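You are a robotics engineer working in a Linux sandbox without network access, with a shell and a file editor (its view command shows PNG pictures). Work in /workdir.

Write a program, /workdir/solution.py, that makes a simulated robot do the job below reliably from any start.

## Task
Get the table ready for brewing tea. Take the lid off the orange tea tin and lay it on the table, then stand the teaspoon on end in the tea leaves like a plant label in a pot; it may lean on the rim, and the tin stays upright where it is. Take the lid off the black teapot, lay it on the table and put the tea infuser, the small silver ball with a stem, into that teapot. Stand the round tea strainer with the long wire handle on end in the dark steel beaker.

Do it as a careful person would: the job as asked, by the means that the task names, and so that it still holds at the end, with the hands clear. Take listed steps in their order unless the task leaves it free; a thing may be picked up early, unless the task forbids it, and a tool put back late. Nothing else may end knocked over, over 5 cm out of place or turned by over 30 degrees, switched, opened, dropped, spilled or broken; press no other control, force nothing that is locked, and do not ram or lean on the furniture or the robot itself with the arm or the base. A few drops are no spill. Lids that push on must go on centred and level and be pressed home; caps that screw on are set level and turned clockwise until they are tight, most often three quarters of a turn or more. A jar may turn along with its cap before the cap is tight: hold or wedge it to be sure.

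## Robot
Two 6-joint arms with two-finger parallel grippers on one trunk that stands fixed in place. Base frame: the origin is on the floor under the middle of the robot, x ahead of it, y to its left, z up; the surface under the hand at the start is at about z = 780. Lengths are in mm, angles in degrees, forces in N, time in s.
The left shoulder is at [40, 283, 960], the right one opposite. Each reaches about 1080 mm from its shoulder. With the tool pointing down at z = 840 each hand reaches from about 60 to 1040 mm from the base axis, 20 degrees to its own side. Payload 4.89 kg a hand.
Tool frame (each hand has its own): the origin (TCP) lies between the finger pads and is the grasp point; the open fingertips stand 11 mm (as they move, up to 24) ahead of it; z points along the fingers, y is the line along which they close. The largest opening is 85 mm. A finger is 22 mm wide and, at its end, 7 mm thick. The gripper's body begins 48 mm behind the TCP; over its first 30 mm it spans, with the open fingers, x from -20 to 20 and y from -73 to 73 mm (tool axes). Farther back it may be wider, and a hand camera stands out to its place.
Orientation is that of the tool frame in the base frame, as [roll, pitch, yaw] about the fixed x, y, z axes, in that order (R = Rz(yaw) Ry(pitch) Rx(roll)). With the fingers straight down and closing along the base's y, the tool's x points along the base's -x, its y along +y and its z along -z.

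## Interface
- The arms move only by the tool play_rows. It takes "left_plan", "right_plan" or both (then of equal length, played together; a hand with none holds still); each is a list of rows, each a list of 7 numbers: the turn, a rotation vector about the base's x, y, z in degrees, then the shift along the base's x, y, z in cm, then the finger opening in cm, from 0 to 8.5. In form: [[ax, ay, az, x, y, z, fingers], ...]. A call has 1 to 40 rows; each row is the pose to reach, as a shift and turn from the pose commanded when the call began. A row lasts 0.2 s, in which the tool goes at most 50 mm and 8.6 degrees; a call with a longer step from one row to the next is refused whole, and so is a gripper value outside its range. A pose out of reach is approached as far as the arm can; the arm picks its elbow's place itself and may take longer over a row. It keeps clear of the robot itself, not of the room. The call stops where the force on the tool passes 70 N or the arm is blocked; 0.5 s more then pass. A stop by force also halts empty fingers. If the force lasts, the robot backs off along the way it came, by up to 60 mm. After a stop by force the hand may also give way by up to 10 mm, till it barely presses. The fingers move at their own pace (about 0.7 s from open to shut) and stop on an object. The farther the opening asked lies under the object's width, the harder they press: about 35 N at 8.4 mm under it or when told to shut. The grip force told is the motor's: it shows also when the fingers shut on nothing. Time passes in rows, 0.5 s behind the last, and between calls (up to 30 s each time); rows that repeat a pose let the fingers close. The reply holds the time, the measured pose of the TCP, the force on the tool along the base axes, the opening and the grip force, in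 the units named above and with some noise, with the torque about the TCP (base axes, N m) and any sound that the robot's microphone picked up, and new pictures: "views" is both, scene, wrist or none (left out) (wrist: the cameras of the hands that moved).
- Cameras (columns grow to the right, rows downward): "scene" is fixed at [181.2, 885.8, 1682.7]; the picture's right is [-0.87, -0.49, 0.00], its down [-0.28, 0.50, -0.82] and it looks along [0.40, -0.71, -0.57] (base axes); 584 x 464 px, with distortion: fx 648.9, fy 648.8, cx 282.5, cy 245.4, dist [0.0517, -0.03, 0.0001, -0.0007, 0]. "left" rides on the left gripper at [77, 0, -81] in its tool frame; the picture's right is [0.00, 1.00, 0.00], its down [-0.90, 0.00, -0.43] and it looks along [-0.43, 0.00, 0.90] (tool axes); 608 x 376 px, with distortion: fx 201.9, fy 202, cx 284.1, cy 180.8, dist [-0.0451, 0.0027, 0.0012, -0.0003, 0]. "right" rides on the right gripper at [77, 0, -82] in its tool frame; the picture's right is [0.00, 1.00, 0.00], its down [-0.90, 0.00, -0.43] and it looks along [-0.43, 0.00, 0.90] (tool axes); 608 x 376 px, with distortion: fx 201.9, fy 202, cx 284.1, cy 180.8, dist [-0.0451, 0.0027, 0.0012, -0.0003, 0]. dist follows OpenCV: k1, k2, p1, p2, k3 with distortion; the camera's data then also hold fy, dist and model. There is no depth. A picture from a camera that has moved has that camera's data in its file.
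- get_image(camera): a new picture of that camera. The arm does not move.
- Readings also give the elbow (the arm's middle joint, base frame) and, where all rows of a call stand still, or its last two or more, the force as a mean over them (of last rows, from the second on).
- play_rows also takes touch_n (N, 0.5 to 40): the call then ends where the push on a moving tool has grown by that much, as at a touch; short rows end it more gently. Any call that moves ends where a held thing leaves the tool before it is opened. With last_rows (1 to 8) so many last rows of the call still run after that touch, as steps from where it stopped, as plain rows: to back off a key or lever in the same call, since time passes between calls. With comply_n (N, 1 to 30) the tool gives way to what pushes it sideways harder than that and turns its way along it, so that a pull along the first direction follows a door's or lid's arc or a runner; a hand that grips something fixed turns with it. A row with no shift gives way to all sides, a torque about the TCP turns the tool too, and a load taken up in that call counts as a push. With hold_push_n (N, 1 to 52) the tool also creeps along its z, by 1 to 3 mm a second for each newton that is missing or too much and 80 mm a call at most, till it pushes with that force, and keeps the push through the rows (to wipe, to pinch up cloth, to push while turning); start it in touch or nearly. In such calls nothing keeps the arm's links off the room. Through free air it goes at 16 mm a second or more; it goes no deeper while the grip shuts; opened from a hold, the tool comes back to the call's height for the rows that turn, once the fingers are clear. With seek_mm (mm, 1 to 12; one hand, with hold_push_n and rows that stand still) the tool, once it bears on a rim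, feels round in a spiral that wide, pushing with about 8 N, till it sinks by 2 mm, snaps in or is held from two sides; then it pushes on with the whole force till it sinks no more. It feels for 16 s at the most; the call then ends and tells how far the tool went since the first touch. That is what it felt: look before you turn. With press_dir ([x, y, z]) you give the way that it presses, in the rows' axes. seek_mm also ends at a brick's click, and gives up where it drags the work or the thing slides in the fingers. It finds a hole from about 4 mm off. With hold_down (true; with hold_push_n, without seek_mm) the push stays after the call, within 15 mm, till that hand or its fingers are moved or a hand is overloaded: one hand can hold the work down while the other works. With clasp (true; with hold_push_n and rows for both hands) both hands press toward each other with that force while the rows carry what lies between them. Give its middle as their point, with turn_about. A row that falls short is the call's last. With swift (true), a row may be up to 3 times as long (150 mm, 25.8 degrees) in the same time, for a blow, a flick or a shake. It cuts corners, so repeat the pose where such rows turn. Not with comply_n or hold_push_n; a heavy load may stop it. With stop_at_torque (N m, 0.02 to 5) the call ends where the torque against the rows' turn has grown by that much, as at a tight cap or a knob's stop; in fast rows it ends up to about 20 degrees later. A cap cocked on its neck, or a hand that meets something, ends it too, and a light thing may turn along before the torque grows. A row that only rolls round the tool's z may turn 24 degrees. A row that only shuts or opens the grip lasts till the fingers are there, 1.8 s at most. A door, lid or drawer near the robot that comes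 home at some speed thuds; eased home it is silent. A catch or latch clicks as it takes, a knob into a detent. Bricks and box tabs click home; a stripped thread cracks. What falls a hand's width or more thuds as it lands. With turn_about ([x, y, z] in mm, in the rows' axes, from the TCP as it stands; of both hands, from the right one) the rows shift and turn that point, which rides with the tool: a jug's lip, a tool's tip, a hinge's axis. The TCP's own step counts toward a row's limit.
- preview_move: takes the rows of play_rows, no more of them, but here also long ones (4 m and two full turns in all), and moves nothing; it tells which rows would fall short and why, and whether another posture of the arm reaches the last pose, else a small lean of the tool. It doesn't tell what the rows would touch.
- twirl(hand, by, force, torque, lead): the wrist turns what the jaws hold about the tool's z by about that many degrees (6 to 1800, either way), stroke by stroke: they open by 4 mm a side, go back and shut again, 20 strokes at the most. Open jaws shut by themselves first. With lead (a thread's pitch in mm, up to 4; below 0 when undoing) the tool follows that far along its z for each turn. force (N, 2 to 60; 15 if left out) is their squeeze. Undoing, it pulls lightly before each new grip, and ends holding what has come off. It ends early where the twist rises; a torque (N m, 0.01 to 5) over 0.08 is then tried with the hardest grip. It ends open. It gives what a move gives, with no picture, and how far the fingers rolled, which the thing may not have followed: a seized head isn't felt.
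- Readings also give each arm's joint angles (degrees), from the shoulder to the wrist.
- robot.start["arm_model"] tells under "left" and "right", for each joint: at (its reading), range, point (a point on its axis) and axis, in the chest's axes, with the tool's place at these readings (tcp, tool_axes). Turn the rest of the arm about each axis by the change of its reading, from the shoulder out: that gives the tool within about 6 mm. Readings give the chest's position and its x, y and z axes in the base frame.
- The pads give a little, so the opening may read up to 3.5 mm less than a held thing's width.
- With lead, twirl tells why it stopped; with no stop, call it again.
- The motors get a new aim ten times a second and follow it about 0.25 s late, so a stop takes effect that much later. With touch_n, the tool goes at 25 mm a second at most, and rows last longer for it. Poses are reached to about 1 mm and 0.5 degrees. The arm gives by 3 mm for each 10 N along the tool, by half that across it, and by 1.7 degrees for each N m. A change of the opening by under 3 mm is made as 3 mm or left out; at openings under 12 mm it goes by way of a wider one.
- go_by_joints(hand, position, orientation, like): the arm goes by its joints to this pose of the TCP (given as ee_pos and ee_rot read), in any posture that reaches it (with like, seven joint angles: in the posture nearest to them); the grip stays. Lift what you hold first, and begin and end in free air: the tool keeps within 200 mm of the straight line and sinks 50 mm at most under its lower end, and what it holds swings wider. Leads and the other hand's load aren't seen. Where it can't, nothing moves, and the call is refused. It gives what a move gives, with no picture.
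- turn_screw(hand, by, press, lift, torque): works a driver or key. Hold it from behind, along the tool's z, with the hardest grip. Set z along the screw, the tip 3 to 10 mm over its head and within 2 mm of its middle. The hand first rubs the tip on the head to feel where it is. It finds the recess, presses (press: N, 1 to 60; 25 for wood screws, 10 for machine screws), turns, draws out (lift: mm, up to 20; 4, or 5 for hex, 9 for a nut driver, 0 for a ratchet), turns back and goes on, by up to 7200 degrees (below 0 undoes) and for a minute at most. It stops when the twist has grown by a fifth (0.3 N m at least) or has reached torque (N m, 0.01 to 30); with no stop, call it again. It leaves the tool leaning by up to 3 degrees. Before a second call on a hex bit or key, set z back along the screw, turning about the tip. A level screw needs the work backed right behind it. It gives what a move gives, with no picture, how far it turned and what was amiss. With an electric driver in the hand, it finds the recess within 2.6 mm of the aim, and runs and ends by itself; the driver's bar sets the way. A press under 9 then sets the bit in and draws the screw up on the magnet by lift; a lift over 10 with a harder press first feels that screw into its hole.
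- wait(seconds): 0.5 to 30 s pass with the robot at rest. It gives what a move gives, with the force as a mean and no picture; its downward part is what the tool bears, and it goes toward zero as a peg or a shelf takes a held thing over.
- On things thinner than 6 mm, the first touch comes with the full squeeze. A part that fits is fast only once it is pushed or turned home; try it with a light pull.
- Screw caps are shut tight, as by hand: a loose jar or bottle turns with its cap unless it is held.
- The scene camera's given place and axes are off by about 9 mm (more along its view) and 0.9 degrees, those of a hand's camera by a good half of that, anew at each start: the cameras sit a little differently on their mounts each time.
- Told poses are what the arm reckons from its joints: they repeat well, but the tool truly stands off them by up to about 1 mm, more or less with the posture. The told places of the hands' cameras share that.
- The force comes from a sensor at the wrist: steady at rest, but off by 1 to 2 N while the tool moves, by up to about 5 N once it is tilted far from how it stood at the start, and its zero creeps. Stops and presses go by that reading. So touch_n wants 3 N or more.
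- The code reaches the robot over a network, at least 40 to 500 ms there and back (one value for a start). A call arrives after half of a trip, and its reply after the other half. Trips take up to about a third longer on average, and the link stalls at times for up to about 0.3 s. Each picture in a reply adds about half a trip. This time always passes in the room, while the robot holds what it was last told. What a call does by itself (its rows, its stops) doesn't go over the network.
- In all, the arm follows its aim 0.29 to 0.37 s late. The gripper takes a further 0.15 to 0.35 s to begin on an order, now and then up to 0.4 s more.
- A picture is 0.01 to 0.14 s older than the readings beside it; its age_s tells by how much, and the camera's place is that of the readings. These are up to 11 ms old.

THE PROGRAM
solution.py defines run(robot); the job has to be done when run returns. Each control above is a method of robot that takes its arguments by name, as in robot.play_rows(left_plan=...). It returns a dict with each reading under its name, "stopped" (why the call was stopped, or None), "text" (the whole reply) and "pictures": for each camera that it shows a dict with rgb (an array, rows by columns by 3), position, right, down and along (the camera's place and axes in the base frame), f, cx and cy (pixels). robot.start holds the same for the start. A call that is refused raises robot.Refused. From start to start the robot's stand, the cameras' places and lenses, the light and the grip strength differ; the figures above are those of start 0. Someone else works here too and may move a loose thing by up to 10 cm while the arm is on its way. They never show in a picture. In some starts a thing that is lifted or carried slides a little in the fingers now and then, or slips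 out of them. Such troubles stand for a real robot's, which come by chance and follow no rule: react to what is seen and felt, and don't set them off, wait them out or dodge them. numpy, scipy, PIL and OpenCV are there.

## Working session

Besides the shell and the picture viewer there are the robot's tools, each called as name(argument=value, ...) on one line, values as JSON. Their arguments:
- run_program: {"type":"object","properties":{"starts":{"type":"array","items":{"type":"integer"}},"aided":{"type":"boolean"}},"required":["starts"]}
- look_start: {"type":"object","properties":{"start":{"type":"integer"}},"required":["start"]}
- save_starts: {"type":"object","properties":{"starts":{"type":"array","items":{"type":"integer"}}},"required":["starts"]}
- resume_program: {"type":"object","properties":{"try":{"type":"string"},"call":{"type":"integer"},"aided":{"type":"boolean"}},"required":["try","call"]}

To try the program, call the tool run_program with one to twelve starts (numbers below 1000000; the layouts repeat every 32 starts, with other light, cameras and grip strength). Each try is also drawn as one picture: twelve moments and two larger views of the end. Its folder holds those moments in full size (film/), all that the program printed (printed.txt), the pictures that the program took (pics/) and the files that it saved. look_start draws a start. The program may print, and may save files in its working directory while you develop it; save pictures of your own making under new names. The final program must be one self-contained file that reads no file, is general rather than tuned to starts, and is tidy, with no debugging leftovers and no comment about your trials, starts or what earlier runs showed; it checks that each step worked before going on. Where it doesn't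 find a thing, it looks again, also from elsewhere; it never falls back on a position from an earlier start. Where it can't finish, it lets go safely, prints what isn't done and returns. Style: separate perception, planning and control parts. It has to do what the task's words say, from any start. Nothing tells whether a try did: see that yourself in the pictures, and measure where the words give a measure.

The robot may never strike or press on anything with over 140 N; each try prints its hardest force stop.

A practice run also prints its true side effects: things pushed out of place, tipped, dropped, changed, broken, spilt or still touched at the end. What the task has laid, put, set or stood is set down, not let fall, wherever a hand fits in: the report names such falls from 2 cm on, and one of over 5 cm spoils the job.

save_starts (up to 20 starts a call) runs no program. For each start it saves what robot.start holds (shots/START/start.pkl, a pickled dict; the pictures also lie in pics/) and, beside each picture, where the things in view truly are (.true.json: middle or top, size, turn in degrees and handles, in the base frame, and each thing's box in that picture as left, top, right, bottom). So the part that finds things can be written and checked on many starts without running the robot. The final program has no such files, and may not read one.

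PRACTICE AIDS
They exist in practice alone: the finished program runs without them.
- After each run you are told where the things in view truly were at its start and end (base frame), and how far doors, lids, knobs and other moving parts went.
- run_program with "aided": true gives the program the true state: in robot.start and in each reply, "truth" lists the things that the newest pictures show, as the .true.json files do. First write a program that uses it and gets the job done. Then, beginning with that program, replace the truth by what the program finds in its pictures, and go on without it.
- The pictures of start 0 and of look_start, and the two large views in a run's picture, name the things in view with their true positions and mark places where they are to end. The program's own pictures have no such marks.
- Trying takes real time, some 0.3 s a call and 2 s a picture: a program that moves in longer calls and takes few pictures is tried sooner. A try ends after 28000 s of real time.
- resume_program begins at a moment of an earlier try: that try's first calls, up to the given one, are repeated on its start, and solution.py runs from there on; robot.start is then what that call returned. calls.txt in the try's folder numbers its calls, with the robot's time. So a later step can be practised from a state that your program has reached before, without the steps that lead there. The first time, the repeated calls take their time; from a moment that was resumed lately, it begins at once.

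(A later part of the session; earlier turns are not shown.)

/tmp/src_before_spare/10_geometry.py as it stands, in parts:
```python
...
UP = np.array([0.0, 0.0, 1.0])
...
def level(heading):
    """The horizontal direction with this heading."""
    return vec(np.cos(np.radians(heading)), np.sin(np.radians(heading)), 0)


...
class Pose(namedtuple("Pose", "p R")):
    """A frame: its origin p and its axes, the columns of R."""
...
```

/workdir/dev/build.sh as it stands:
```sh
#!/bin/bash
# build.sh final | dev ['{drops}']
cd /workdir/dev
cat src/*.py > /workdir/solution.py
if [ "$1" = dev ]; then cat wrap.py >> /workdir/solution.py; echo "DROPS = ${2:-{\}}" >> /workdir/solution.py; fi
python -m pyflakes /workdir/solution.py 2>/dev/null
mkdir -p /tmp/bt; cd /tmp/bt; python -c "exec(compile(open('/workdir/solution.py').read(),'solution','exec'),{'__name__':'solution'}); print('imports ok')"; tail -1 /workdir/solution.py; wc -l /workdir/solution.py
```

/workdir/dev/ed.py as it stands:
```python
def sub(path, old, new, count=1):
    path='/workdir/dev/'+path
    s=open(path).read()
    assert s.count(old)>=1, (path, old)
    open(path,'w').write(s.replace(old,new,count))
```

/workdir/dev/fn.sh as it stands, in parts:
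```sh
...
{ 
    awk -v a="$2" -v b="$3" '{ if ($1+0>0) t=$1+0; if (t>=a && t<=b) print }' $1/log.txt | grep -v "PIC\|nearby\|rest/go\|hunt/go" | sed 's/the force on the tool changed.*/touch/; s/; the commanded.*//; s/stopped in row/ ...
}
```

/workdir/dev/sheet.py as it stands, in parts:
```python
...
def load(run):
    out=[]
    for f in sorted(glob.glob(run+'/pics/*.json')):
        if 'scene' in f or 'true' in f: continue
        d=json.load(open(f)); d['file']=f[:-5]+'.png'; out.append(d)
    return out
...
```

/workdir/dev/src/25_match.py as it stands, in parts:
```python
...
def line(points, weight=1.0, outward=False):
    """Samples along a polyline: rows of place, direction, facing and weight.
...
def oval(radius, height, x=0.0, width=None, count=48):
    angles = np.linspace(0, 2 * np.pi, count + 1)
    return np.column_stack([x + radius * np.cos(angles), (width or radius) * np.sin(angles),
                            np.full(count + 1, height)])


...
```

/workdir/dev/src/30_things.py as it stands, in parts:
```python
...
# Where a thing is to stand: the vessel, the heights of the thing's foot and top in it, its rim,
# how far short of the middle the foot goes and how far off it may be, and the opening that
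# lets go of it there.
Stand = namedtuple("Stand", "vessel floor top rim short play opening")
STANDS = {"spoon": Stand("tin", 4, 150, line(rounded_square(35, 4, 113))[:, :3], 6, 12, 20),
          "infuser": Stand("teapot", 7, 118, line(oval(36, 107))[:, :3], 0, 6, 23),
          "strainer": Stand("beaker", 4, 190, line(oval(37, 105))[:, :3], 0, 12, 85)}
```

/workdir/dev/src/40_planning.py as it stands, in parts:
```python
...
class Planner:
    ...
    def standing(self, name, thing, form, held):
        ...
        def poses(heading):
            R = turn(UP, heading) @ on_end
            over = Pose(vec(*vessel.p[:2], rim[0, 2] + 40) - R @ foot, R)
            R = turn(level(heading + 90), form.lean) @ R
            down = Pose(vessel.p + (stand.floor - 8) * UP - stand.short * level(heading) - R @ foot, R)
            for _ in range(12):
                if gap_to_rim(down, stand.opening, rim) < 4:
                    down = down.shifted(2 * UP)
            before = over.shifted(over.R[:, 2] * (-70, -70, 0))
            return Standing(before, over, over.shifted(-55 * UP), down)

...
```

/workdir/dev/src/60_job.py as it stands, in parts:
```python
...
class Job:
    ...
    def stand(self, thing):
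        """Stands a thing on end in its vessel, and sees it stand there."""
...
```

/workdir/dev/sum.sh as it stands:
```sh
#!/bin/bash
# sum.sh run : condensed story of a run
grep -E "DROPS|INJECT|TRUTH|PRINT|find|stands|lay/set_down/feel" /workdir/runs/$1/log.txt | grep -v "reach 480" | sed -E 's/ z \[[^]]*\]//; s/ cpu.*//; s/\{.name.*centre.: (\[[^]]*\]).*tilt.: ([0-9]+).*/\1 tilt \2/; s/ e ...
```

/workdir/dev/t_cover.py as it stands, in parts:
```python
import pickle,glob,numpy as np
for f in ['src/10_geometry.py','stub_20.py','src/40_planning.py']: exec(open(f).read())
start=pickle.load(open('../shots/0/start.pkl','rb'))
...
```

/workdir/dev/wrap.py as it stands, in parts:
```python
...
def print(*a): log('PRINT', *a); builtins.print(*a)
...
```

run_program(starts=[250007,81234,3517,2011], aided=true)

```text
start 250007: the program ran to its end; ended at 251 s after 141 calls; force stops 0; side effects: none; picture: runs/025_start250007/film.png
truly, at the start (base frame, mm): tea strainer middle [580.0, 20.0, 804.0], turned 0.0 degrees; beaker top [750.0, 300.0, 784.0], turned -90.0 degrees; tea tin middle [830.0, 150.0, 836.0], turned -90.0 degrees; teaspoon middle [660.0, 180.0, 787.0], turned 90.0 degrees; tea tin top [830.0, 150.0, 784.0], turned -90.0 degrees; teapot lid middle [780.0, -150.0, 896.0], turned -90.0 degrees; slab table guest end top [870.0, 0.0, 780.0], turned -90.0 degrees; tea infuser middle [600.0, -150.0, 835.0], turned -90.0 degrees; dark teapot middle [780.0, -147.0, 833.0], turned -90.0 degrees; lid middle [830.0, 150.0, 887.0], turned -90.0 degrees
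truly, at the end (base frame, mm): tea strainer middle [731.0, 303.0, 869.0], turned 161.0 degrees; beaker top [750.0, 300.0, 784.0], turned -90.0 degrees; tea tin middle [831.0, 150.0, 836.0], turned -90.0 degrees; teaspoon middle [842.0, 148.0, 857.0], turned 177.0 degrees; tea tin top [831.0, 150.0, 784.0], turned -90.0 degrees; teapot lid middle [921.0, -228.0, 798.0], turned -90.0 degrees; slab table guest end top [870.0, 0.0, 780.0], turned -90.0 degrees; tea infuser middle [779.0, -151.0, 842.0], turned -64.0 degrees; guest teapot top [780.0, -150.0, 787.0], turned -90.0 degrees; steel beaker middle [750.0, 300.0, 833.0], turned -90.0 degrees
The table is ready for brewing tea.

start 81234: the program ran to its end; ended at 237 s after 135 calls; force stops 0; side effects: none; picture: runs/025_start81234/film.png
truly, at the start (base frame, mm): tea strainer middle [580.0, 20.0, 804.0], turned 0.0 degrees; beaker top [750.0, 300.0, 784.0], turned -90.0 degrees; tea tin middle [830.0, 150.0, 836.0], turned -90.0 degrees; teaspoon middle [660.0, 180.0, 787.0], turned 90.0 degrees; teapot lid middle [780.0, -150.0, 896.0], turned -90.0 degrees; slab table guest end top [870.0, 0.0, 780.0], turned -90.0 degrees; tea infuser middle [600.0, -150.0, 835.0], turned -90.0 degrees; dark teapot middle [780.0, -147.0, 833.0], turned -90.0 degrees
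truly, at the end (base frame, mm): tea strainer middle [722.0, 304.0, 874.0], turned 168.0 degrees; beaker top [750.0, 300.0, 784.0], turned -90.0 degrees; tea tin middle [830.0, 150.0, 836.0], turned -90.0 degrees; teaspoon middle [844.0, 145.0, 854.0], turned 164.0 degrees; tea tin top [830.0, 150.0, 784.0], turned -90.0 degrees; teapot lid middle [681.0, -330.0, 798.0], turned -90.0 degrees; slab table guest end top [870.0, 0.0, 780.0], turned -90.0 degrees; tea infuser middle [781.0, -150.0, 842.0], turned -69.0 degrees; guest teapot top [780.0, -150.0, 787.0], turned -90.0 degrees; steel beaker middle [750.0, 300.0, 833.0], turned -90.0 degrees
The table is ready for brewing tea.

start 3517: the program ran to its end; ended at 257 s after 135 calls; force stops 0; side effects: none; picture: runs/025_start3517/film.png
truly, at the start (base frame, mm): tea strainer middle [580.0, 20.0, 804.0], turned 0.0 degrees; beaker top [750.0, 300.0, 784.0], turned -90.0 degrees; tea tin middle [830.0, 150.0, 836.0], turned -90.0 degrees; teaspoon middle [660.0, 180.0, 787.0], turned 90.0 degrees; teapot lid middle [780.0, -150.0, 896.0], turned -90.0 degrees; slab table guest end top [870.0, 0.0, 780.0], turned -90.0 degrees; tea infuser middle [600.0, -150.0, 835.0], turned -90.0 degrees; dark teapot middle [780.0, -147.0, 833.0], turned -90.0 degrees; steel beaker middle [750.0, 300.0, 833.0], turned -90.0 degrees; lid middle [830.0, 150.0, 887.0], turned -90.0 degrees
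truly, at the end (base frame, mm): tea strainer middle [722.0, 306.0, 875.0], turned 167.0 degrees; beaker top [750.0, 300.0, 784.0], turned -90.0 degrees; tea tin middle [830.0, 151.0, 836.0], turned -90.0 degrees; teaspoon middle [845.0, 136.0, 857.0], turned 137.0 degrees; tea tin top [830.0, 151.0, 784.0], turned -90.0 degrees; teapot lid middle [660.0, -289.0, 798.0], turned -90.0 degrees; slab table guest end top [870.0, 0.0, 780.0], turned -90.0 degrees; tea infuser middle [781.0, -150.0, 842.0], turned -69.0 degrees; guest teapot top [780.0, -150.0, 787.0], turned -90.0 degrees; steel beaker middle [750.0, 300.0, 833.0], turned -90.0 degrees
The table is ready for brewing tea.

start 2011: the program ran to its end; ended at 274 s after 135 calls; force stops 0; side effects: none; picture: runs/025_start2011/film.png
truly, at the start (base frame, mm): tea strainer middle [580.0, 20.0, 804.0], turned 0.0 degrees; beaker top [750.0, 300.0, 784.0], turned -90.0 degrees; tea tin middle [830.0, 150.0, 836.0], turned -90.0 degrees; teaspoon middle [660.0, 180.0, 787.0], turned 90.0 degrees; tea tin top [830.0, 150.0, 784.0], turned -90.0 degrees; teapot lid middle [780.0, -150.0, 896.0], turned -90.0 degrees; slab table guest end top [870.0, 0.0, 780.0], turned -90.0 degrees; tea infuser middle [600.0, -150.0, 835.0], turned -90.0 degrees; steel beaker middle [750.0, 300.0, 833.0], turned -90.0 degrees; dark teapot middle [780.0, -147.0, 833.0], turned -90.0 degrees; lid middle [830.0, 150.0, 887.0], turned -90.0 degrees
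truly, at the end (base frame, mm): tea strainer middle [723.0, 305.0, 874.0], turned 169.0 degrees; beaker top [750.0, 300.0, 784.0], turned -90.0 degrees; tea tin middle [830.0, 149.0, 836.0], turned -90.0 degrees; teaspoon middle [843.0, 135.0, 853.0], turned 140.0 degrees; tea tin top [830.0, 149.0, 784.0], turned -90.0 degrees; teapot lid middle [680.0, -329.0, 798.0], turned -90.0 degrees; slab table guest end top [870.0, 0.0, 780.0], turned -90.0 degrees; tea infuser middle [780.0, -150.0, 842.0], turned -70.0 degrees; guest teapot top [780.0, -150.0, 787.0], turned -90.0 degrees; steel beaker middle [750.0, 300.0, 833.0], turned -90.0 degrees
The table is ready for brewing tea.
```

```bash
cd /workdir/runs; for r in 025_start*; do echo "=== $r"; n=$(grep -n "stand/enter/feel" $r/log.txt | tail -1 | cut -d: -f1); tail -n +$n $r/log.txt | grep -v "PIC\|rest/go\|END\|nearby\|note\|stands\|PRINT" | sed 's/the force on the tool changed.*/touch/; s/; the commanded.*//; s/stopped in row/row/; s/ T \[.*\] / /' | cut -c1-150 | head -12; grep "PEEK.*spoon" $r/log.txt; done
```

```text
=== 025_start2011
 256.6 l stand/enter/feel n12 at [ 746.9  300.4 1021. ] e [0.1 0.  0.8] w 64.4 F [ 0.7  1.8 -1.1] 
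   INHAND strainer [ 0.4 -0.6  1.5] tilt 76
 262.4 l stand/feel n22 at [711.7 306.  947.1] e [ 0.  -0.5 -0.4] w 64.4 F [ 0.8  2.2 -1.2] 
 264.6 l stand/feel n9 at [703.7 308.1 928.4] e [ 5.  -0.7 11.1] w 64.4 F [ 0.9  2.9 -0.4] STOP row 7 (left hand): touch
   PEEK before strainer ([724.0, 305.0, 875.0], 93, 163.0, [781.0, 969.0]) True
 267.0 l stand/let_go/let_go/fingers/fingers n3 at [703.5 308.3 928.4] e [-0.2  0.2  0. ] w 85.2 F [ 0.4  2.9 -0.8] 
   PEEK opened strainer ([723.0, 305.0, 874.0], 95, 169.0, [780.0, 968.0]) True
 269.9 l stand/let_go/let_go/move n8 at [652.  316.8 958.3] e [-0.5 -0.1 -0.1] w 85.2 F [ 1.   2.4 -1.2] 
   PEEK before spoon ([844.0, 145.0, 855.0], 75, 163.0, [785.0, 924.0]) True
   PEEK opened spoon ([846.0, 139.0, 856.0], 71, 151.0, [787.0, 925.0]) True
=== 025_start250007
 235.0 l stand/enter/feel n12 at [ 748.   299.5 1019.6] e [ 0.   0.1 -0.2] w 64.4 F [ 0.7 -1.8 -1.7] 
   INHAND strainer [-0.1  1.   0.6] tilt 76
 240.3 l stand/feel n22 at [713.4 305.4 947.2] e [ 0.4 -0.2  0.3] w 64.4 F [ 0.8 -2.3 -2.3] 
 242.4 l stand/feel n9 at [704.1 307.6 928.3] e [ 4.1 -0.2 11.3] w 64.4 F [ 0.3 -2.4 -2.1] STOP row 7 (left hand): touch
   PEEK before strainer ([723.0, 306.0, 875.0], 93, 154.0, [781.0, 969.0]) True
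 244.2 l stand/let_go/let_go/fingers/fingers n3 at [705.3 307.1 928.2] e [ 1.2 -0.5 -0.1] w 85.3 F [ 1.1 -2.2 -2.6] 
   TRUTH strainer [723.0, 306.0, 875.0] -> [731.0, 303.0, 869.0] yaw 154.0 -> 161.0 tilt 103 z [774.0, 965.0]
   PEEK opened strainer ([731.0, 303.0, 869.0], 103, 161.0, [774.0, 965.0]) True
 246.7 l stand/let_go/let_go/move n8 at [653.5 316.1 958.1] e [ 0.7 -0.3 -0.1] w 85.3 F [ 1.3 -3.1 -2.8] 
   PEEK before spoon ([845.0, 149.0, 859.0], 66, 176.0, [792.0, 926.0]) True
   PEEK opened spoon ([844.0, 149.0, 859.0], 66, 176.0, [792.0, 926.0]) True
=== 025_start3517
 240.2 l stand/enter/feel n12 at [ 746.8  302.8 1019.4] e [-0.   0.1  0.5] w 64.4 F [1.5 0.8 0.7] 
   INHAND strainer [ 0.2 -2.2 -0.1] tilt 76
 245.7 l stand/feel n22 at [711.9 309.  945.4] e [-0.1  0.3 -0.7] w 64.4 F [1.3 1.2 0.6] 
 248.0 l stand/feel n9 at [703.2 310.1 926.1] e [ 4.  -0.7 10.1] w 64.4 F [1.4 1.  1.9] STOP row 8 (left hand): touch
   PEEK before strainer ([722.0, 306.0, 875.0], 93, 166.0, [781.0, 968.0]) True
 250.0 l stand/let_go/let_go/fingers/fingers n3 at [703.2 310.1 926.1] e [0. 0. 0.] w 85.3 F [1.2 1.5 0.7] 
   PEEK opened strainer ([722.0, 306.0, 875.0], 94, 167.0, [781.0, 968.0]) True
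 252.6 l stand/let_go/let_go/move n8 at [652.2 318.9 954.6] e [ 0.8  0.2 -0.6] w 85.3 F [2.  1.4 0.5] 
   PEEK before spoon ([844.0, 148.0, 858.0], 75, 160.0, [788.0, 927.0]) True
   PEEK opened spoon ([848.0, 141.0, 860.0], 71, 149.0, [791.0, 930.0]) True
=== 025_start81234
 221.4 l stand/enter/feel n12 at [ 745.8  299.6 1019.9] e [-0.2  0.2  0.3] w 64.4 F [ 0.5 -0.2  0.8] 
   INHAND strainer [-2.1  0.2  0.4] tilt 76
 226.6 l stand/feel n22 at [710.9 305.7 946.2] e [-0.1  0.1 -0.6] w 64.4 F [ 0.1 -0.4  0.8] 
 228.8 l stand/feel n9 at [700.8 308.  924.6] e [2.7 0.2 7.9] w 64.4 F [ 1.4 -0.4  0.8] STOP row 8 (left hand): touch
   PEEK before strainer ([722.0, 305.0, 874.0], 95, 169.0, [781.0, 968.0]) True
 230.7 l stand/let_go/let_go/fingers/fingers n3 at [701.7 307.4 924.4] e [ 0.9 -0.6 -0.2] w 85.2 F [ 1.3 -0.4  0.8] 
   PEEK opened strainer ([722.0, 304.0, 874.0], 95, 168.0, [780.0, 968.0]) True
 232.9 l stand/let_go/let_go/move n7 at [649.4 315.4 952.8] e [ 0.6 -1.2 -0.4] w 85.2 F [ 1.2 -0.1  0.9] 
   PEEK before spoon ([841.0, 149.0, 854.0], 75, 174.0, [784.0, 923.0]) True
   PEEK opened spoon ([845.0, 146.0, 856.0], 71, 168.0, [787.0, 924.0]) True
```

```bash
cd /workdir/runs; python - <<'EOF'
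import glob,json,numpy as np
np.set_printoptions(suppress=True,precision=1)
def tcp(d):
    a=np.array(d['along']);dn=np.array(d['down']); z=0.9*a-0.43*dn; x=-0.43*a-0.9*dn; z/=np.linalg.norm(z); return np.array(d['position'])-77*x+81*z,z
for r in sorted(glob.glob('02[34]_*')):
    P=[json.load(open(f)) for f in sorted(glob.glob(r+'/pics/*.json')) if 'scene' not in f]
    T=[tcp(d) for d in P]
    i=[k for k,(p,z) in enumerate(T) if -0.6<z[2]<-0.4 and 940<p[2]<990 and p[1]>200][-1]
    calls=[l.split() for l in open(r+'/calls.txt')]
    g=[k for k,c in enumerate(calls) if c[-1]=='get_image']
    j=g[i-2]
    print(r,(T[i][0]+60*T[i][1])-T[i-1][0]*(1,1,0),'slope',round(np.degrees(np.arcsin(-T[i][1][2])),1),np.diff([float(c[1]) for c in calls[j-5:j]]))
EOF
```

```text
Traceback (most recent call last):
  File "<stdin>", line 8, in <module>
IndexError: list index out of range
```

```bash
cd /workdir/runs; python - <<'EOF'
import glob,json,numpy as np
np.set_printoptions(suppress=True,precision=1)
def tcp(d):
    a=np.array(d['along']);dn=np.array(d['down']); z=0.9*a-0.43*dn; x=-0.43*a-0.9*dn; z/=np.linalg.norm(z); return np.array(d['position'])-77*x+81*z,z
for r in sorted(glob.glob('02[34]_*')):
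    F=[f for f in sorted(glob.glob(r+'/pics/*.json')) if 'scene' not in f]
    T=[tcp(json.load(open(f))) for f in F]
    i=[k for k,(p,z) in enumerate(T) if -0.7<z[2]<-0.3 and 930<p[2]<1000 and k>len(T)-5][0]
    calls=[l.split() for l in open(r+'/calls.txt') if l[0].isdigit()]
    g=[k for k,c in enumerate(calls) if c[-1]=='get_image']
    j=g[i-len(T)]
    print(r[4:].ljust(12),(T[i][0]+60*T[i][1])-T[i-1][0]*(1,1,0),'slope',round(np.degrees(np.arcsin(-T[i][1][2])),1),np.diff([float(c[1]) for c in calls[j-5:j]]))
EOF
```

```text
start101     [-41.9   6.6 927.3] slope 42.1 [5.7 2.2 2.  2.5]
start102     [-44.    7.6 925.8] slope 29.0 [5.3 2.3 2.  2.2]
start103     [-43.4   7.9 928.6] slope 29.9 [5.1 2.  1.6 2.1]
start104     [-43.6   6.  927.7] slope 28.7 [5.5 2.3 2.2 2.6]
start105     [-44.3   6.7 925.8] slope 28.5 [5.3 2.2 1.7 2.1]
start106     [-43.    7.2 927.9] slope 29.7 [5.4 2.1 2.1 2.4]
start107     [-43.5   7.7 927.3] slope 29.9 [5.5 2.3 1.9 2.4]
start108     [-43.1   7.2 927. ] slope 30.1 [5.6 2.2 2.  2.7]
start109     [-43.3   8.1 927.1] slope 29.7 [5.5 2.3 1.8 2.5]
start110     [-30.7 -32.2 925.9] slope 28.9 [5.3 2.1 1.9 2.4]
start123456  [-43.4   7.4 928.8] slope 29.2 [5.3 2.1 1.8 2.3]
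start2011    [-42.6   7.3 927.7] slope 29.4 [5.5 2.2 1.9 2.3]
start250007  [-40.6   6.5 934.5] slope 30.8 [5.2 1.7 1.7 2.1]
start3517    [-43.2   7.6 926.1] slope 28.8 [5.4 2.2 1.9 2.2]
start4242    [-44.2   7.5 927.1] slope 28.7 [5.9 2.6 2.3 2.6]
start5903    [-43.5   8.2 926.5] slope 29.0 [5.2 2.2 1.6 2.1]
start604218  [-41.4   8.3 929. ] slope 29.1 [5.2 1.9 1.7 2.2]
start77031   [-41.    8.4 931.8] slope 30.1 [5.3 1.8 1.8 2.4]
start81234   [-46.1   7.3 927.3] slope 34.6 [5.1 2.3 1.8 2.1]
start999983  [-43.7   7.2 926.6] slope 29.1 [5.3 2.1 1.8 2.1]
```

```bash
cd /workdir/runs; python - <<'EOF'
import cv2,numpy as np,glob,json
ims=[]
for r,n in (('023_start101',[148,152,155,157,159,161]),('024_start81234',None),('024_start2011',None)):
    fs=sorted(glob.glob(r+'/pics/*left.png'))
    fs=[f for f in fs if int(f[-12:-9]) in n] if n else (fs[-9:-3] if '81234' in r else fs[-7:-1])
    for f in fs:
        im=cv2.imread(f); im=(255*(im/255.)**0.7).astype(np.uint8)[:330,150:420].copy(); d=json.load(open(f[:-4]+'.json'))
        cv2.putText(im,f[9:14]+' '+f[-12:-9]+' %d %d'%(d['position'][0],d['position'][2]),(5,15),0,0.5,(0,255,255),1); ims.append(im)
cv2.imwrite('/workdir/dev/z.png',np.vstack([np.hstack(ims[i:i+6]) for i in range(0,len(ims),6)]))
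EOF
```

```text
(no output)
```

View /workdir/dev/z.png

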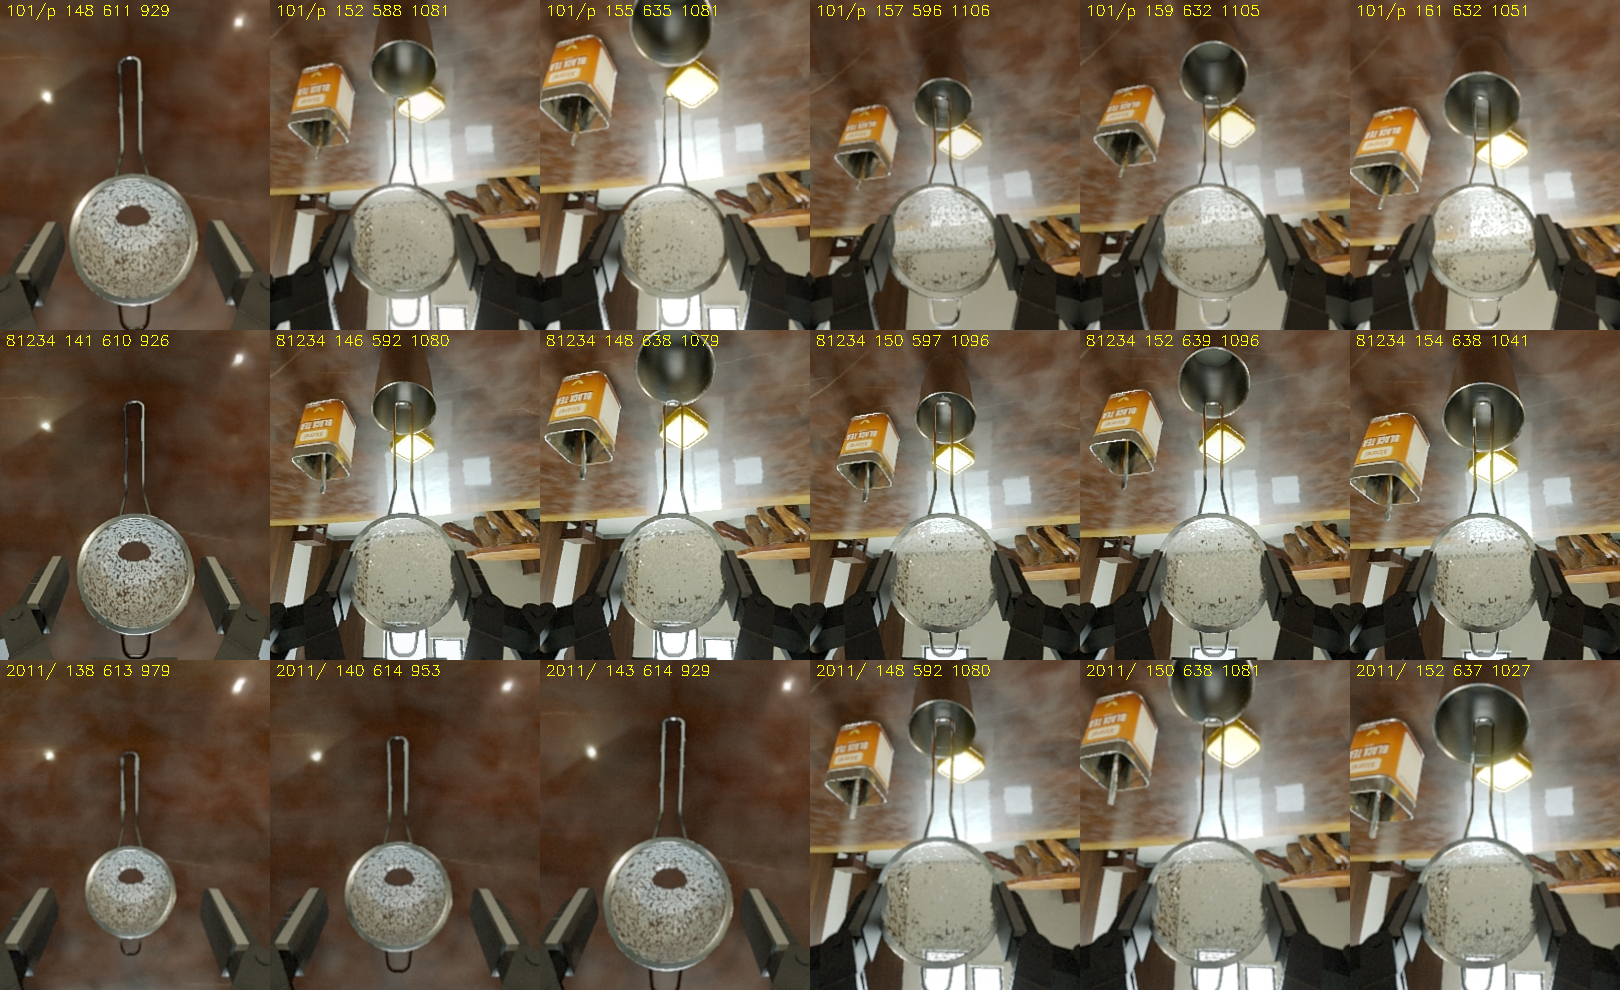

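```bash
cd /workdir/dev; cat > e4.py <<'EOF'
from ed import sub
sub('src/30_things.py', """# how far short of the middle the foot goes and how far off it may be, and the opening that
# lets go of it there.
Stand = namedtuple("Stand", "vessel floor top rim short play opening")""", """# how far the foot goes from the middle, against the lean, and how far off it may be, and the
# opening that lets go of it there. With the foot aside, the thing does not press on the rim.
Stand = namedtuple("Stand", "vessel floor top rim aside play opening")""")
sub('src/30_things.py', """line(oval(37, 105))[:, :3], 0, 12, 85)}""", """line(oval(37, 105))[:, :3], 10, 12, 85)}""")
sub('src/40_planning.py', """            down = Pose(vessel.p + (stand.floor - 8) * UP - stand.short * level(heading) - R @ foot, R)
""", """            aside = -np.sign(form.lean) * stand.aside * level(heading)
            down = Pose(vessel.p + (stand.floor - 8) * UP + aside - R @ foot, R)
""")
EOF
python e4.py; grep -n "short" src/*.py t_mc.py; ./build.sh dev; timeout 500 python t_mc.py 2>&1 | tail -20 | cut -c1-170
```

```text
src/50_control.py:44:        return reply["stopped"] or ("it fell short" if missed > 12 else None)
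imports ok
DROPS = {}
1691 /workdir/solution.py
0 right [862. 150. 830.] head 0 z[ 0.74  0.   -0.67] left [880. 150. 888.] head -180 z[-0.  0. -1.]
   spoon left 22 [710. 143. 806.] head -90 z[ 0.    0.62 -0.79] room 22 [883. 149. 896.] head -18 z[ 0.57 -0.19 -0.8 ] foot [874. 152. 788.] rimgap 4.3 0.24
   teapot lid right 124 [ 830. -150.  925.] head -0 z[ 0. -0. -1.]  0.01
   infuser right 25 [ 650. -150.  887.] head 0 z[ 0.  0. -1.] room 25 [ 830. -150.  886.] head 19 z[ 0.  0. -1.] foot [ 830. -150.  779.] rimgap 5.4 0.03
   strainer left 25 [683.  20. 819.] head 0 z[-0.54  0.   -0.84] room 25 [760. 306. 916.] head -9 z[ 0.87 -0.14 -0.47] foot [810. 298. 776.] rimgap 16.7 0.02
-50 right [812. 150. 830.] head 0 z[ 0.74  0.   -0.67] left [830. 150. 888.] head -180 z[-0.  0. -1.]
   spoon left 22 [660. 143. 806.] head -90 z[ 0.    0.62 -0.79] room 22 [833. 149. 896.] head -19 z[ 0.57 -0.2  -0.8 ] foot [824. 152. 788.] rimgap 4.3 0.17
   teapot lid right 124 [ 780. -150.  925.] head -0 z[ 0. -0. -1.]  0.01
   infuser right 25 [ 600. -150.  887.] head 0 z[ 0.  0. -1.] room 25 [ 780. -150.  886.] head 21 z[ 0.  0. -1.] foot [ 780. -150.  779.] rimgap 5.4 0.02
   strainer left 25 [633.  20. 819.] head 0 z[-0.54  0.   -0.84] room 25 [710. 307. 916.] head -10 z[ 0.87 -0.15 -0.47] foot [760. 298. 776.] rimgap 16.7 0.01
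-100 right [762. 150. 830.] head 0 z[ 0.74  0.   -0.67] left [780. 150. 888.] head -180 z[-0.  0. -1.]
   spoon left 22 [610. 143. 806.] head -90 z[ 0.    0.62 -0.79] room 22 [783. 149. 896.] head -21 z[ 0.56 -0.21 -0.8 ] foot [774. 152. 788.] rimgap 4.2 0.1
   teapot lid right 124 [ 730. -150.  925.] head -0 z[ 0. -0. -1.]  0.01
   infuser right 25 [ 550. -150.  887.] head 0 z[ 0.  0. -1.] room 25 [ 730. -150.  886.] head 22 z[ 0.  0. -1.] foot [ 730. -150.  779.] rimgap 5.4 0.02
   strainer left 25 [583.  20. 819.] head 0 z[-0.54  0.   -0.84] room 25 [660. 307. 916.] head -11 z[ 0.87 -0.16 -0.47] foot [710. 298. 776.] rimgap 16.7 0.01
```

run_program(starts=[250007,81234,101,77031,23,5,102,110], aided=true)

```text
start 250007: the program ran to its end; ended at 276 s after 151 calls; force stops 0; side effects: none; picture: runs/026_start250007/film.png
truly, at the start (base frame, mm): tea strainer middle [580.0, 20.0, 804.0], turned 0.0 degrees; beaker top [750.0, 300.0, 784.0], turned -90.0 degrees; tea tin middle [830.0, 150.0, 836.0], turned -90.0 degrees; teaspoon middle [660.0, 180.0, 787.0], turned 90.0 degrees; tea tin top [830.0, 150.0, 784.0], turned -90.0 degrees; teapot lid middle [780.0, -150.0, 896.0], turned -90.0 degrees; slab table guest end top [870.0, 0.0, 780.0], turned -90.0 degrees; tea infuser middle [600.0, -150.0, 835.0], turned -90.0 degrees; dark teapot middle [780.0, -147.0, 833.0], turned -90.0 degrees; lid middle [830.0, 150.0, 887.0], turned -90.0 degrees
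truly, at the end (base frame, mm): tea strainer middle [732.0, 303.0, 869.0], turned 168.0 degrees; beaker top [750.0, 300.0, 784.0], turned -90.0 degrees; tea tin middle [830.0, 149.0, 836.0], turned -90.0 degrees; teaspoon middle [842.0, 136.0, 853.0], turned 139.0 degrees; tea tin top [830.0, 149.0, 784.0], turned -90.0 degrees; teapot lid middle [680.0, -329.0, 798.0], turned -91.0 degrees; slab table guest end top [870.0, 0.0, 780.0], turned -90.0 degrees; tea infuser middle [780.0, -149.0, 842.0], turned -69.0 degrees; guest teapot top [780.0, -150.0, 787.0], turned -90.0 degrees; steel beaker middle [750.0, 300.0, 833.0], turned -90.0 degrees
Trouble: the spoon slipped out of the fingers.
The table is ready for brewing tea.

start 81234: the program ran to its end; ended at 243 s after 135 calls; force stops 0; side effects: none; picture: runs/026_start81234/film.png
truly, at the start (base frame, mm): tea strainer middle [580.0, 20.0, 804.0], turned 0.0 degrees; beaker top [750.0, 300.0, 784.0], turned -90.0 degrees; tea tin middle [830.0, 150.0, 836.0], turned -90.0 degrees; teaspoon middle [660.0, 180.0, 787.0], turned 90.0 degrees; teapot lid middle [780.0, -150.0, 896.0], turned -90.0 degrees; slab table guest end top [870.0, 0.0, 780.0], turned -90.0 degrees; tea infuser middle [600.0, -150.0, 835.0], turned -90.0 degrees; dark teapot middle [780.0, -147.0, 833.0], turned -90.0 degrees
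truly, at the end (base frame, mm): tea strainer middle [733.0, 301.0, 869.0], turned 170.0 degrees; beaker top [750.0, 300.0, 784.0], turned -90.0 degrees; tea tin middle [830.0, 150.0, 836.0], turned -90.0 degrees; teaspoon middle [843.0, 146.0, 853.0], turned 174.0 degrees; tea tin top [830.0, 150.0, 784.0], turned -90.0 degrees; teapot lid middle [681.0, -330.0, 798.0], turned -90.0 degrees; slab table guest end top [870.0, 0.0, 780.0], turned -90.0 degrees; tea infuser middle [780.0, -150.0, 842.0], turned -70.0 degrees; guest teapot top [780.0, -150.0, 787.0], turned -90.0 degrees; steel beaker middle [750.0, 300.0, 833.0], turned -90.0 degrees
The table is ready for brewing tea.

start 101: the program ran to its end; ended at 296 s after 138 calls; force stops 0; side effects: none; picture: runs/026_start101/film.png
truly, at the start (base frame, mm): tea strainer middle [580.0, 20.0, 804.0], turned 0.0 degrees; beaker top [750.0, 300.0, 784.0], turned -90.0 degrees; tea tin middle [830.0, 150.0, 836.0], turned -90.0 degrees; teaspoon middle [660.0, 180.0, 787.0], turned 90.0 degrees; tea tin top [830.0, 150.0, 784.0], turned -90.0 degrees; teapot lid middle [780.0, -150.0, 896.0], turned -90.0 degrees; slab table guest end top [870.0, 0.0, 780.0], turned -90.0 degrees; tea infuser middle [600.0, -150.0, 835.0], turned -90.0 degrees; steel beaker middle [750.0, 300.0, 833.0], turned -90.0 degrees; lid middle [830.0, 150.0, 887.0], turned -90.0 degrees; dark teapot middle [780.0, -147.0, 833.0], turned -90.0 degrees
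truly, at the end (base frame, mm): tea strainer middle [732.0, 302.0, 869.0], turned 168.0 degrees; beaker top [750.0, 300.0, 784.0], turned -90.0 degrees; tea tin middle [831.0, 148.0, 836.0], turned -90.0 degrees; teaspoon middle [841.0, 145.0, 855.0], turned 170.0 degrees; tea tin top [831.0, 148.0, 784.0], turned -90.0 degrees; teapot lid middle [940.0, -269.0, 798.0], turned -90.0 degrees; slab table guest end top [870.0, 0.0, 780.0], turned -90.0 degrees; tea infuser middle [781.0, -150.0, 842.0], turned -64.0 degrees; guest teapot top [780.0, -150.0, 787.0], turned -90.0 degrees; steel beaker middle [750.0, 300.0, 833.0], turned -90.0 degrees
The table is ready for brewing tea.

start 77031: the program ran to its end; ended at 262 s after 141 calls; force stops 0; side effects: none; picture: runs/026_start77031/film.png
truly, at the start (base frame, mm): tea strainer middle [530.0, 20.0, 804.0], turned 0.0 degrees; beaker top [700.0, 300.0, 784.0], turned -90.0 degrees; tea tin middle [780.0, 150.0, 836.0], turned -90.0 degrees; teaspoon middle [610.0, 180.0, 787.0], turned 90.0 degrees; tea tin top [780.0, 150.0, 784.0], turned -90.0 degrees; teapot lid middle [730.0, -150.0, 896.0], turned -90.0 degrees; slab table guest end top [820.0, 0.0, 780.0], turned -90.0 degrees; tea infuser middle [550.0, -150.0, 835.0], turned -90.0 degrees; dark teapot middle [730.0, -147.0, 833.0], turned -90.0 degrees; steel beaker middle [700.0, 300.0, 833.0], turned -90.0 degrees; lid middle [780.0, 150.0, 887.0], turned -90.0 degrees
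truly, at the end (base frame, mm): tea strainer middle [683.0, 303.0, 869.0], turned 160.0 degrees; beaker top [700.0, 300.0, 784.0], turned -90.0 degrees; tea tin middle [781.0, 150.0, 836.0], turned -90.0 degrees; teaspoon middle [789.0, 148.0, 852.0], turned 173.0 degrees; tea tin top [781.0, 150.0, 784.0], turned -90.0 degrees; teapot lid middle [910.0, -169.0, 798.0], turned -90.0 degrees; slab table guest end top [820.0, 0.0, 780.0], turned -90.0 degrees; tea infuser middle [730.0, -150.0, 842.0], turned -96.0 degrees; guest teapot top [730.0, -150.0, 787.0], turned -90.0 degrees; steel beaker middle [700.0, 300.0, 833.0], turned -90.0 degrees
The table is ready for brewing tea.

start 23: the program ran to its end; ended at 343 s after 181 calls; force stops 0; side effects: none; picture: runs/026_start23/film.png
truly, at the start (base frame, mm): tea strainer middle [580.0, 20.0, 804.0], turned 0.0 degrees; beaker top [750.0, 300.0, 784.0], turned -90.0 degrees; tea tin middle [830.0, 150.0, 836.0], turned -90.0 degrees; teaspoon middle [660.0, 180.0, 787.0], turned 90.0 degrees; tea tin top [830.0, 150.0, 784.0], turned -90.0 degrees; teapot lid middle [780.0, -150.0, 896.0], turned -90.0 degrees; slab table guest end top [870.0, 0.0, 780.0], turned -90.0 degrees; tea infuser middle [600.0, -150.0, 835.0], turned -90.0 degrees; dark teapot middle [780.0, -147.0, 833.0], turned -90.0 degrees
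truly, at the end (base frame, mm): tea strainer middle [731.0, 302.0, 869.0], turned 168.0 degrees; beaker top [750.0, 300.0, 784.0], turned -90.0 degrees; tea tin middle [830.0, 149.0, 836.0], turned -90.0 degrees; teaspoon middle [836.0, 137.0, 855.0], turned 145.0 degrees; tea tin top [830.0, 149.0, 784.0], turned -90.0 degrees; teapot lid middle [680.0, -330.0, 798.0], turned -90.0 degrees; slab table guest end top [870.0, 0.0, 780.0], turned -90.0 degrees; tea infuser middle [780.0, -151.0, 842.0], turned -69.0 degrees; guest teapot top [780.0, -150.0, 787.0], turned -90.0 degrees; steel beaker middle [750.0, 300.0, 833.0], turned -90.0 degrees
Trouble: the spoon slipped out of the fingers.
Trouble: the spoon slipped out of the fingers.
Trouble: the spoon is not where it was.
The table is ready for brewing tea.

start 5: the program ran to its end; ended at 273 s after 145 calls; force stops 0; side effects: none; picture: runs/026_start5/film.png
truly, at the start (base frame, mm): tea strainer middle [580.0, 20.0, 804.0], turned 0.0 degrees; beaker top [750.0, 300.0, 784.0], turned -90.0 degrees; tea tin middle [830.0, 150.0, 836.0], turned -90.0 degrees; teaspoon middle [660.0, 180.0, 787.0], turned 90.0 degrees; tea tin top [830.0, 150.0, 784.0], turned -90.0 degrees; teapot lid middle [780.0, -150.0, 896.0], turned -90.0 degrees; slab table guest end top [870.0, 0.0, 780.0], turned -90.0 degrees; tea infuser middle [600.0, -150.0, 835.0], turned -90.0 degrees; steel beaker middle [750.0, 300.0, 833.0], turned -90.0 degrees; dark teapot middle [780.0, -147.0, 833.0], turned -90.0 degrees; lid middle [830.0, 150.0, 887.0], turned -90.0 degrees
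truly, at the end (base frame, mm): tea strainer middle [738.0, 287.0, 869.0], turned -136.0 degrees; beaker top [750.0, 300.0, 784.0], turned -90.0 degrees; tea tin middle [830.0, 150.0, 836.0], turned -90.0 degrees; teaspoon middle [845.0, 137.0, 857.0], turned 142.0 degrees; tea tin top [830.0, 150.0, 784.0], turned -90.0 degrees; teapot lid middle [660.0, -270.0, 798.0], turned -87.0 degrees; slab table guest end top [870.0, 0.0, 780.0], turned -90.0 degrees; guest teapot top [780.0, -150.0, 787.0], turned -90.0 degrees; steel beaker middle [750.0, 300.0, 833.0], turned -90.0 degrees
The table is ready for brewing tea.

start 102: the program ran to its end; ended at 273 s after 142 calls; force stops 0; side effects: none; picture: runs/026_start102/film.png
truly, at the start (base frame, mm): tea strainer middle [630.0, 20.0, 804.0], turned 0.0 degrees; beaker top [800.0, 300.0, 784.0], turned -90.0 degrees; tea tin middle [880.0, 150.0, 836.0], turned -90.0 degrees; teaspoon middle [710.0, 180.0, 787.0], turned 90.0 degrees; tea tin top [880.0, 150.0, 784.0], turned -90.0 degrees; teapot lid middle [830.0, -150.0, 896.0], turned -90.0 degrees; slab table guest end top [920.0, 0.0, 780.0], turned -90.0 degrees; tea infuser middle [650.0, -150.0, 835.0], turned -90.0 degrees; steel beaker middle [800.0, 300.0, 833.0], turned -90.0 degrees
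truly, at the end (base frame, mm): tea strainer middle [782.0, 301.0, 869.0], turned 168.0 degrees; beaker top [800.0, 300.0, 784.0], turned -90.0 degrees; tea tin middle [881.0, 148.0, 836.0], turned -90.0 degrees; teaspoon middle [892.0, 136.0, 851.0], turned 131.0 degrees; tea tin top [881.0, 148.0, 784.0], turned -90.0 degrees; teapot lid middle [709.0, -271.0, 798.0], turned -90.0 degrees; slab table guest end top [920.0, 0.0, 780.0], turned -90.0 degrees; tea infuser middle [829.0, -150.0, 842.0], turned -70.0 degrees; guest teapot top [830.0, -150.0, 787.0], turned -90.0 degrees
Trouble: the spoon has been moved.
The table is ready for brewing tea.

start 110: the program ran to its end; ended at 257 s after 143 calls; force stops 0; side effects: none; picture: runs/026_start110/film.png
truly, at the start (base frame, mm): tea strainer middle [580.0, 20.0, 804.0], turned 0.0 degrees; beaker top [750.0, 300.0, 784.0], turned -90.0 degrees; tea tin middle [830.0, 150.0, 836.0], turned -90.0 degrees; teaspoon middle [660.0, 180.0, 787.0], turned 90.0 degrees; teapot lid middle [780.0, -150.0, 896.0], turned -90.0 degrees; slab table guest end top [870.0, 0.0, 780.0], turned -90.0 degrees; tea infuser middle [600.0, -150.0, 835.0], turned -90.0 degrees; dark teapot middle [780.0, -147.0, 833.0], turned -90.0 degrees; lid middle [830.0, 150.0, 887.0], turned -90.0 degrees; steel beaker middle [750.0, 300.0, 833.0], turned -90.0 degrees
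truly, at the end (base frame, mm): tea strainer middle [731.0, 303.0, 869.0], turned 173.0 degrees; beaker top [750.0, 300.0, 784.0], turned -90.0 degrees; tea tin middle [830.0, 150.0, 836.0], turned -90.0 degrees; teaspoon middle [843.0, 150.0, 856.0], turned 176.0 degrees; tea tin top [830.0, 150.0, 784.0], turned -90.0 degrees; teapot lid middle [660.0, -269.0, 798.0], turned -90.0 degrees; slab table guest end top [870.0, 0.0, 780.0], turned -90.0 degrees; tea infuser middle [778.0, -151.0, 842.0], turned -75.0 degrees; guest teapot top [780.0, -150.0, 787.0], turned -90.0 degrees; steel beaker middle [750.0, 300.0, 833.0], turned -90.0 degrees
The table is ready for brewing tea.
```

```bash
cd /workdir/runs; for r in 026_start*; do echo "=== $r"; grep "PEEK\|in_hand" $r/log.txt | sed 's/\.0//g; s/ True//' | cut -c1-110; done; for r in 026_start250007 026_start23; do ../dev/sum.sh $r | grep -i "spoon" | head -16; done
```

```text
=== 026_start101
   in_hand spoon dfoot [11.9 -4.1 -3. ] fit [0.62] cerr [ 3.2 -1.3 -1.4]
   in_hand spoon dfoot [-1.2  0.1 -1. ] fit [0.58] cerr [ 5.8 -0.5 -6.8]
   PEEK before spoon ([842, 148, 853], 68, 174, [785, 920])
   PEEK opened spoon ([842, 146, 856], 67, 171, [789, 923])
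   in_hand infuser dfoot [ 1.3 -0.1 -5.5] fit [0.76] cerr [ 0.9  0.6 -1.2]
   in_hand strainer dfoot [-1.1  0.2 -1.2] fit [0.71] cerr [-3.7  0.5 -2.3]
   PEEK before strainer ([728, 303, 875], 94, 164, [781, 969])
   PEEK opened strainer ([732, 302, 869], 103, 168, [774, 965])
=== 026_start102
   in_hand spoon dfoot [-1.7 -0.8 -1.8] fit [0.63] cerr [-1.6 -1.5  0.6]
   PEEK before spoon ([891, 146, 853], 76, 153, [783, 923])
   PEEK opened spoon ([894, 144, 854], 73, 150, [784, 924])
   in_hand infuser dfoot [ 1.  -1.  -3.5] fit [0.69] cerr [ 2.6  0.4 -3.3]
   in_hand strainer dfoot [-0.4 -1.4  0.9] fit [0.58] cerr [ 5.7 -1.5 -0.7]
   PEEK before strainer ([779, 301, 875], 94, 172, [781, 968])
   PEEK opened strainer ([782, 301, 869], 104, 168, [773, 965])
=== 026_start110
   in_hand spoon dfoot [15.8 -4.7  7.7] fit [0.69] cerr [ 1.  -0.8  0. ]
   in_hand spoon dfoot [ 2.8  0.  -3.6] fit [0.71] cerr [ 5.  -0.2 -3.7]
   PEEK before spoon ([841, 150, 854], 72, 176, [786, 923])
   PEEK opened spoon ([843, 150, 857], 68, 176, [789, 925])
   in_hand infuser dfoot [ 5.5  2.1 -7. ] fit [0.63] cerr [-2.2 -1.3 -4.2]
   in_hand infuser dfoot [ 3.7  1.4 -2.2] fit [0.66] cerr [-3.4 -2.  -6.4]
   in_hand strainer dfoot [ 3.2 -2.1 -6.2] fit [0.67] cerr [ 3.4 -2.1 -6. ]
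   PEEK before strainer ([730, 303, 875], 94, 166, [781, 968])
   PEEK opened strainer ([731, 303, 869], 103, 173, [774, 965])
=== 026_start23
   in_hand spoon dfoot [17.3 -2.6 -3.7] fit [0.57] cerr [ 9.4 -0.9 -1.9]
   in_hand spoon dfoot [ 7.4 -1.8 -2.2] fit [0.68] cerr [15.6 -5.6 -5.3]
   PEEK before spoon ([836, 148, 857], 70, 166, [788, 927])
   PEEK opened spoon ([840, 146, 858], 65, 163, [791, 925])
   in_hand infuser dfoot [ 0.5 -0.3 -4.7] fit [0.7] cerr [ 2.4 -0.4 -3.9]
   in_hand strainer dfoot [ 0.7 -1.6 -1.3] fit [0.53] cerr [-0.7 -0.7 -0.8]
   PEEK before strainer ([733, 303, 875], 94, 159, [781, 969])
   PEEK opened strainer ([731, 302, 869], 103, 168, [774, 965])
=== 026_start250007
   in_hand spoon dfoot [ 6.4 -0.7 -1.8] fit [0.69] cerr [ 1.7  0.  -2.1]
   PEEK before spoon ([844, 146, 856], 75, 159, [786, 925])
   PEEK opened spoon ([846, 141, 856], 70, 153, [787, 925])
   in_hand infuser dfoot [ 0.3  1.4 -3. ] fit [0.68] cerr [ 1.5  2.6 -3.1]
   in_hand strainer dfoot [ 0.8 -0.9 -0.4] fit [0.79] cerr [ 1.1 -1.3 -0.7]
   PEEK before strainer ([732, 303, 875], 93, 161, [781, 969])
   PEEK opened strainer ([732, 303, 869], 103, 168, [774, 965])
=== 026_start5
   in_hand spoon dfoot [10.4 -2.2 -0.5] fit [0.61] cerr [ 4.5 -0.5 -0.3]
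   PEEK before spoon ([843, 147, 855], 75, 162, [786, 924])
   PEEK opened spoon ([847, 143, 859], 70, 156, [790, 927])
   in_hand infuser dfoot [ 1.2  1.  -7.5] fit [0.7] cerr [ 2.1  0.7 -4.1]
   in_hand infuser dfoot [ 0.5  0.2 -0.7] fit [0.7] cerr [ 2.6  0.5 -4.3]
   in_hand strainer dfoot [-5.6 -3.7  8.9] fit [0.63] cerr [-0.8 -0.3  8.3]
   PEEK before strainer ([737, 285, 875], 93, -108, [781, 969])
   PEEK opened strainer ([738, 287, 869], 104, -136, [773, 964])
=== 026_start77031
   in_hand spoon dfoot [14.4 -4.9 -2.7] fit [0.69] cerr [ 4.7 -0.8 -2. ]
   in_hand spoon dfoot [-10.8   0.5   2.5] fit [0.68] cerr [ 2.3 -0.1 -1.1]
   PEEK before spoon ([790, 148, 850], 67, 174, [783, 917])
   PEEK opened spoon ([790, 148, 853], 65, 173, [786, 919])
   in_hand infuser dfoot [ 0.9  1.2 -2.5] fit [0.72] cerr [ 2.9  2.5 -2.9]
   in_hand strainer dfoot [-6.3  0.5  9.2] fit [0.63] cerr [-3.2  0.9 10.3]
   PEEK before strainer ([679, 304, 876], 91, 128, [782, 969])
   PEEK opened strainer ([683, 303, 869], 103, 160, [773, 965])
=== 026_start81234
   in_hand spoon dfoot [ 1.9 -1.4 -2.1] fit [0.67] cerr [ 5.4 -1.2 -1.4]
   PEEK before spoon ([840, 146, 853], 75, 175, [784, 923])
   PEEK opened spoon ([844, 146, 854], 70, 174, [786, 922])
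   in_hand infuser dfoot [ 1.   1.2 -3.5] fit [0.72] cerr [ 1.8  1.  -3.5]
   in_hand strainer dfoot [-4.7 -0.7  5.2] fit [0.54] cerr [-1.9 -1.3  3.8]
   PEEK before strainer ([730, 302, 875], 94, 170, [781, 968])
   PEEK opened strainer ([733, 301, 869], 104, 170, [773, 964])
PRINT Trouble: the spoon slipped out of the fingers.
   TRUTH spoon [660, 180, 787] -> [660, 175, 787] yaw 90 -> 93 tilt 0
   find spoon True 0.65 reach 170
   find spoon True 0.74 reach 60
   TRUTH spoon [844, 146, 856] -> [846, 141, 856] yaw 159 -> 153 tilt 70
   stands spoon True 0.43 [845, 141, 855] tilt 70
PRINT Trouble: the spoon slipped out of the fingers.
   TRUTH spoon [660, 180, 787] -> [662, 174, 787] yaw 90 -> 92 tilt 5
   find spoon True 0.74 reach 170
   find spoon True 0.8 reach 60
PRINT Trouble: the spoon slipped out of the fingers.
   find spoon True 0.62 reach 170
   find spoon True 0.72 reach 60
   TRUTH spoon [663, 173, 787] -> [700, 123, 787] yaw 93 -> 89 tilt 18
   find spoon False  reach 130
PRINT Trouble: the spoon is not where it was.
   find spoon True 0.61 reach 170
   find spoon True 0.71 reach 60
   TRUTH spoon [836, 148, 857] -> [840, 146, 858] yaw 166 -> 163 tilt 65
   stands spoon True 0.74 [840, 145, 858] tilt 64
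   TRUTH spoon [838, 140, 856] -> [836, 137, 855] yaw 150 -> 145 tilt 61
```

```bash
cd /workdir/dev; ./build.sh final; cp /workdir/solution.py final_v3.py; awk 'length>110' /workdir/solution.py | wc -l; python - <<'EOF'
import ast,re,collections
src=open('/workdir/solution.py').read(); t=ast.parse(src)
names=[n.name for n in ast.walk(t) if isinstance(n,(ast.FunctionDef,ast.ClassDef))]
names+=[x.id for n in t.body if isinstance(n,ast.Assign) for y in n.targets for x in ast.walk(y) if isinstance(x,ast.Name)]
names+=[a.name for n in t.body if isinstance(n,ast.ImportFrom) for a in n.names]
print('unused:',[n for n in set(names) if len(re.findall(r'\b'+n+r'\b',src))<2])
EOF
```

```text
imports ok
    print(f"Not done: {'; '.join(undone)}." if undone else "The table is ready for brewing tea.")
1592 /workdir/solution.py
0
unused: ['run', '__matmul__']
```

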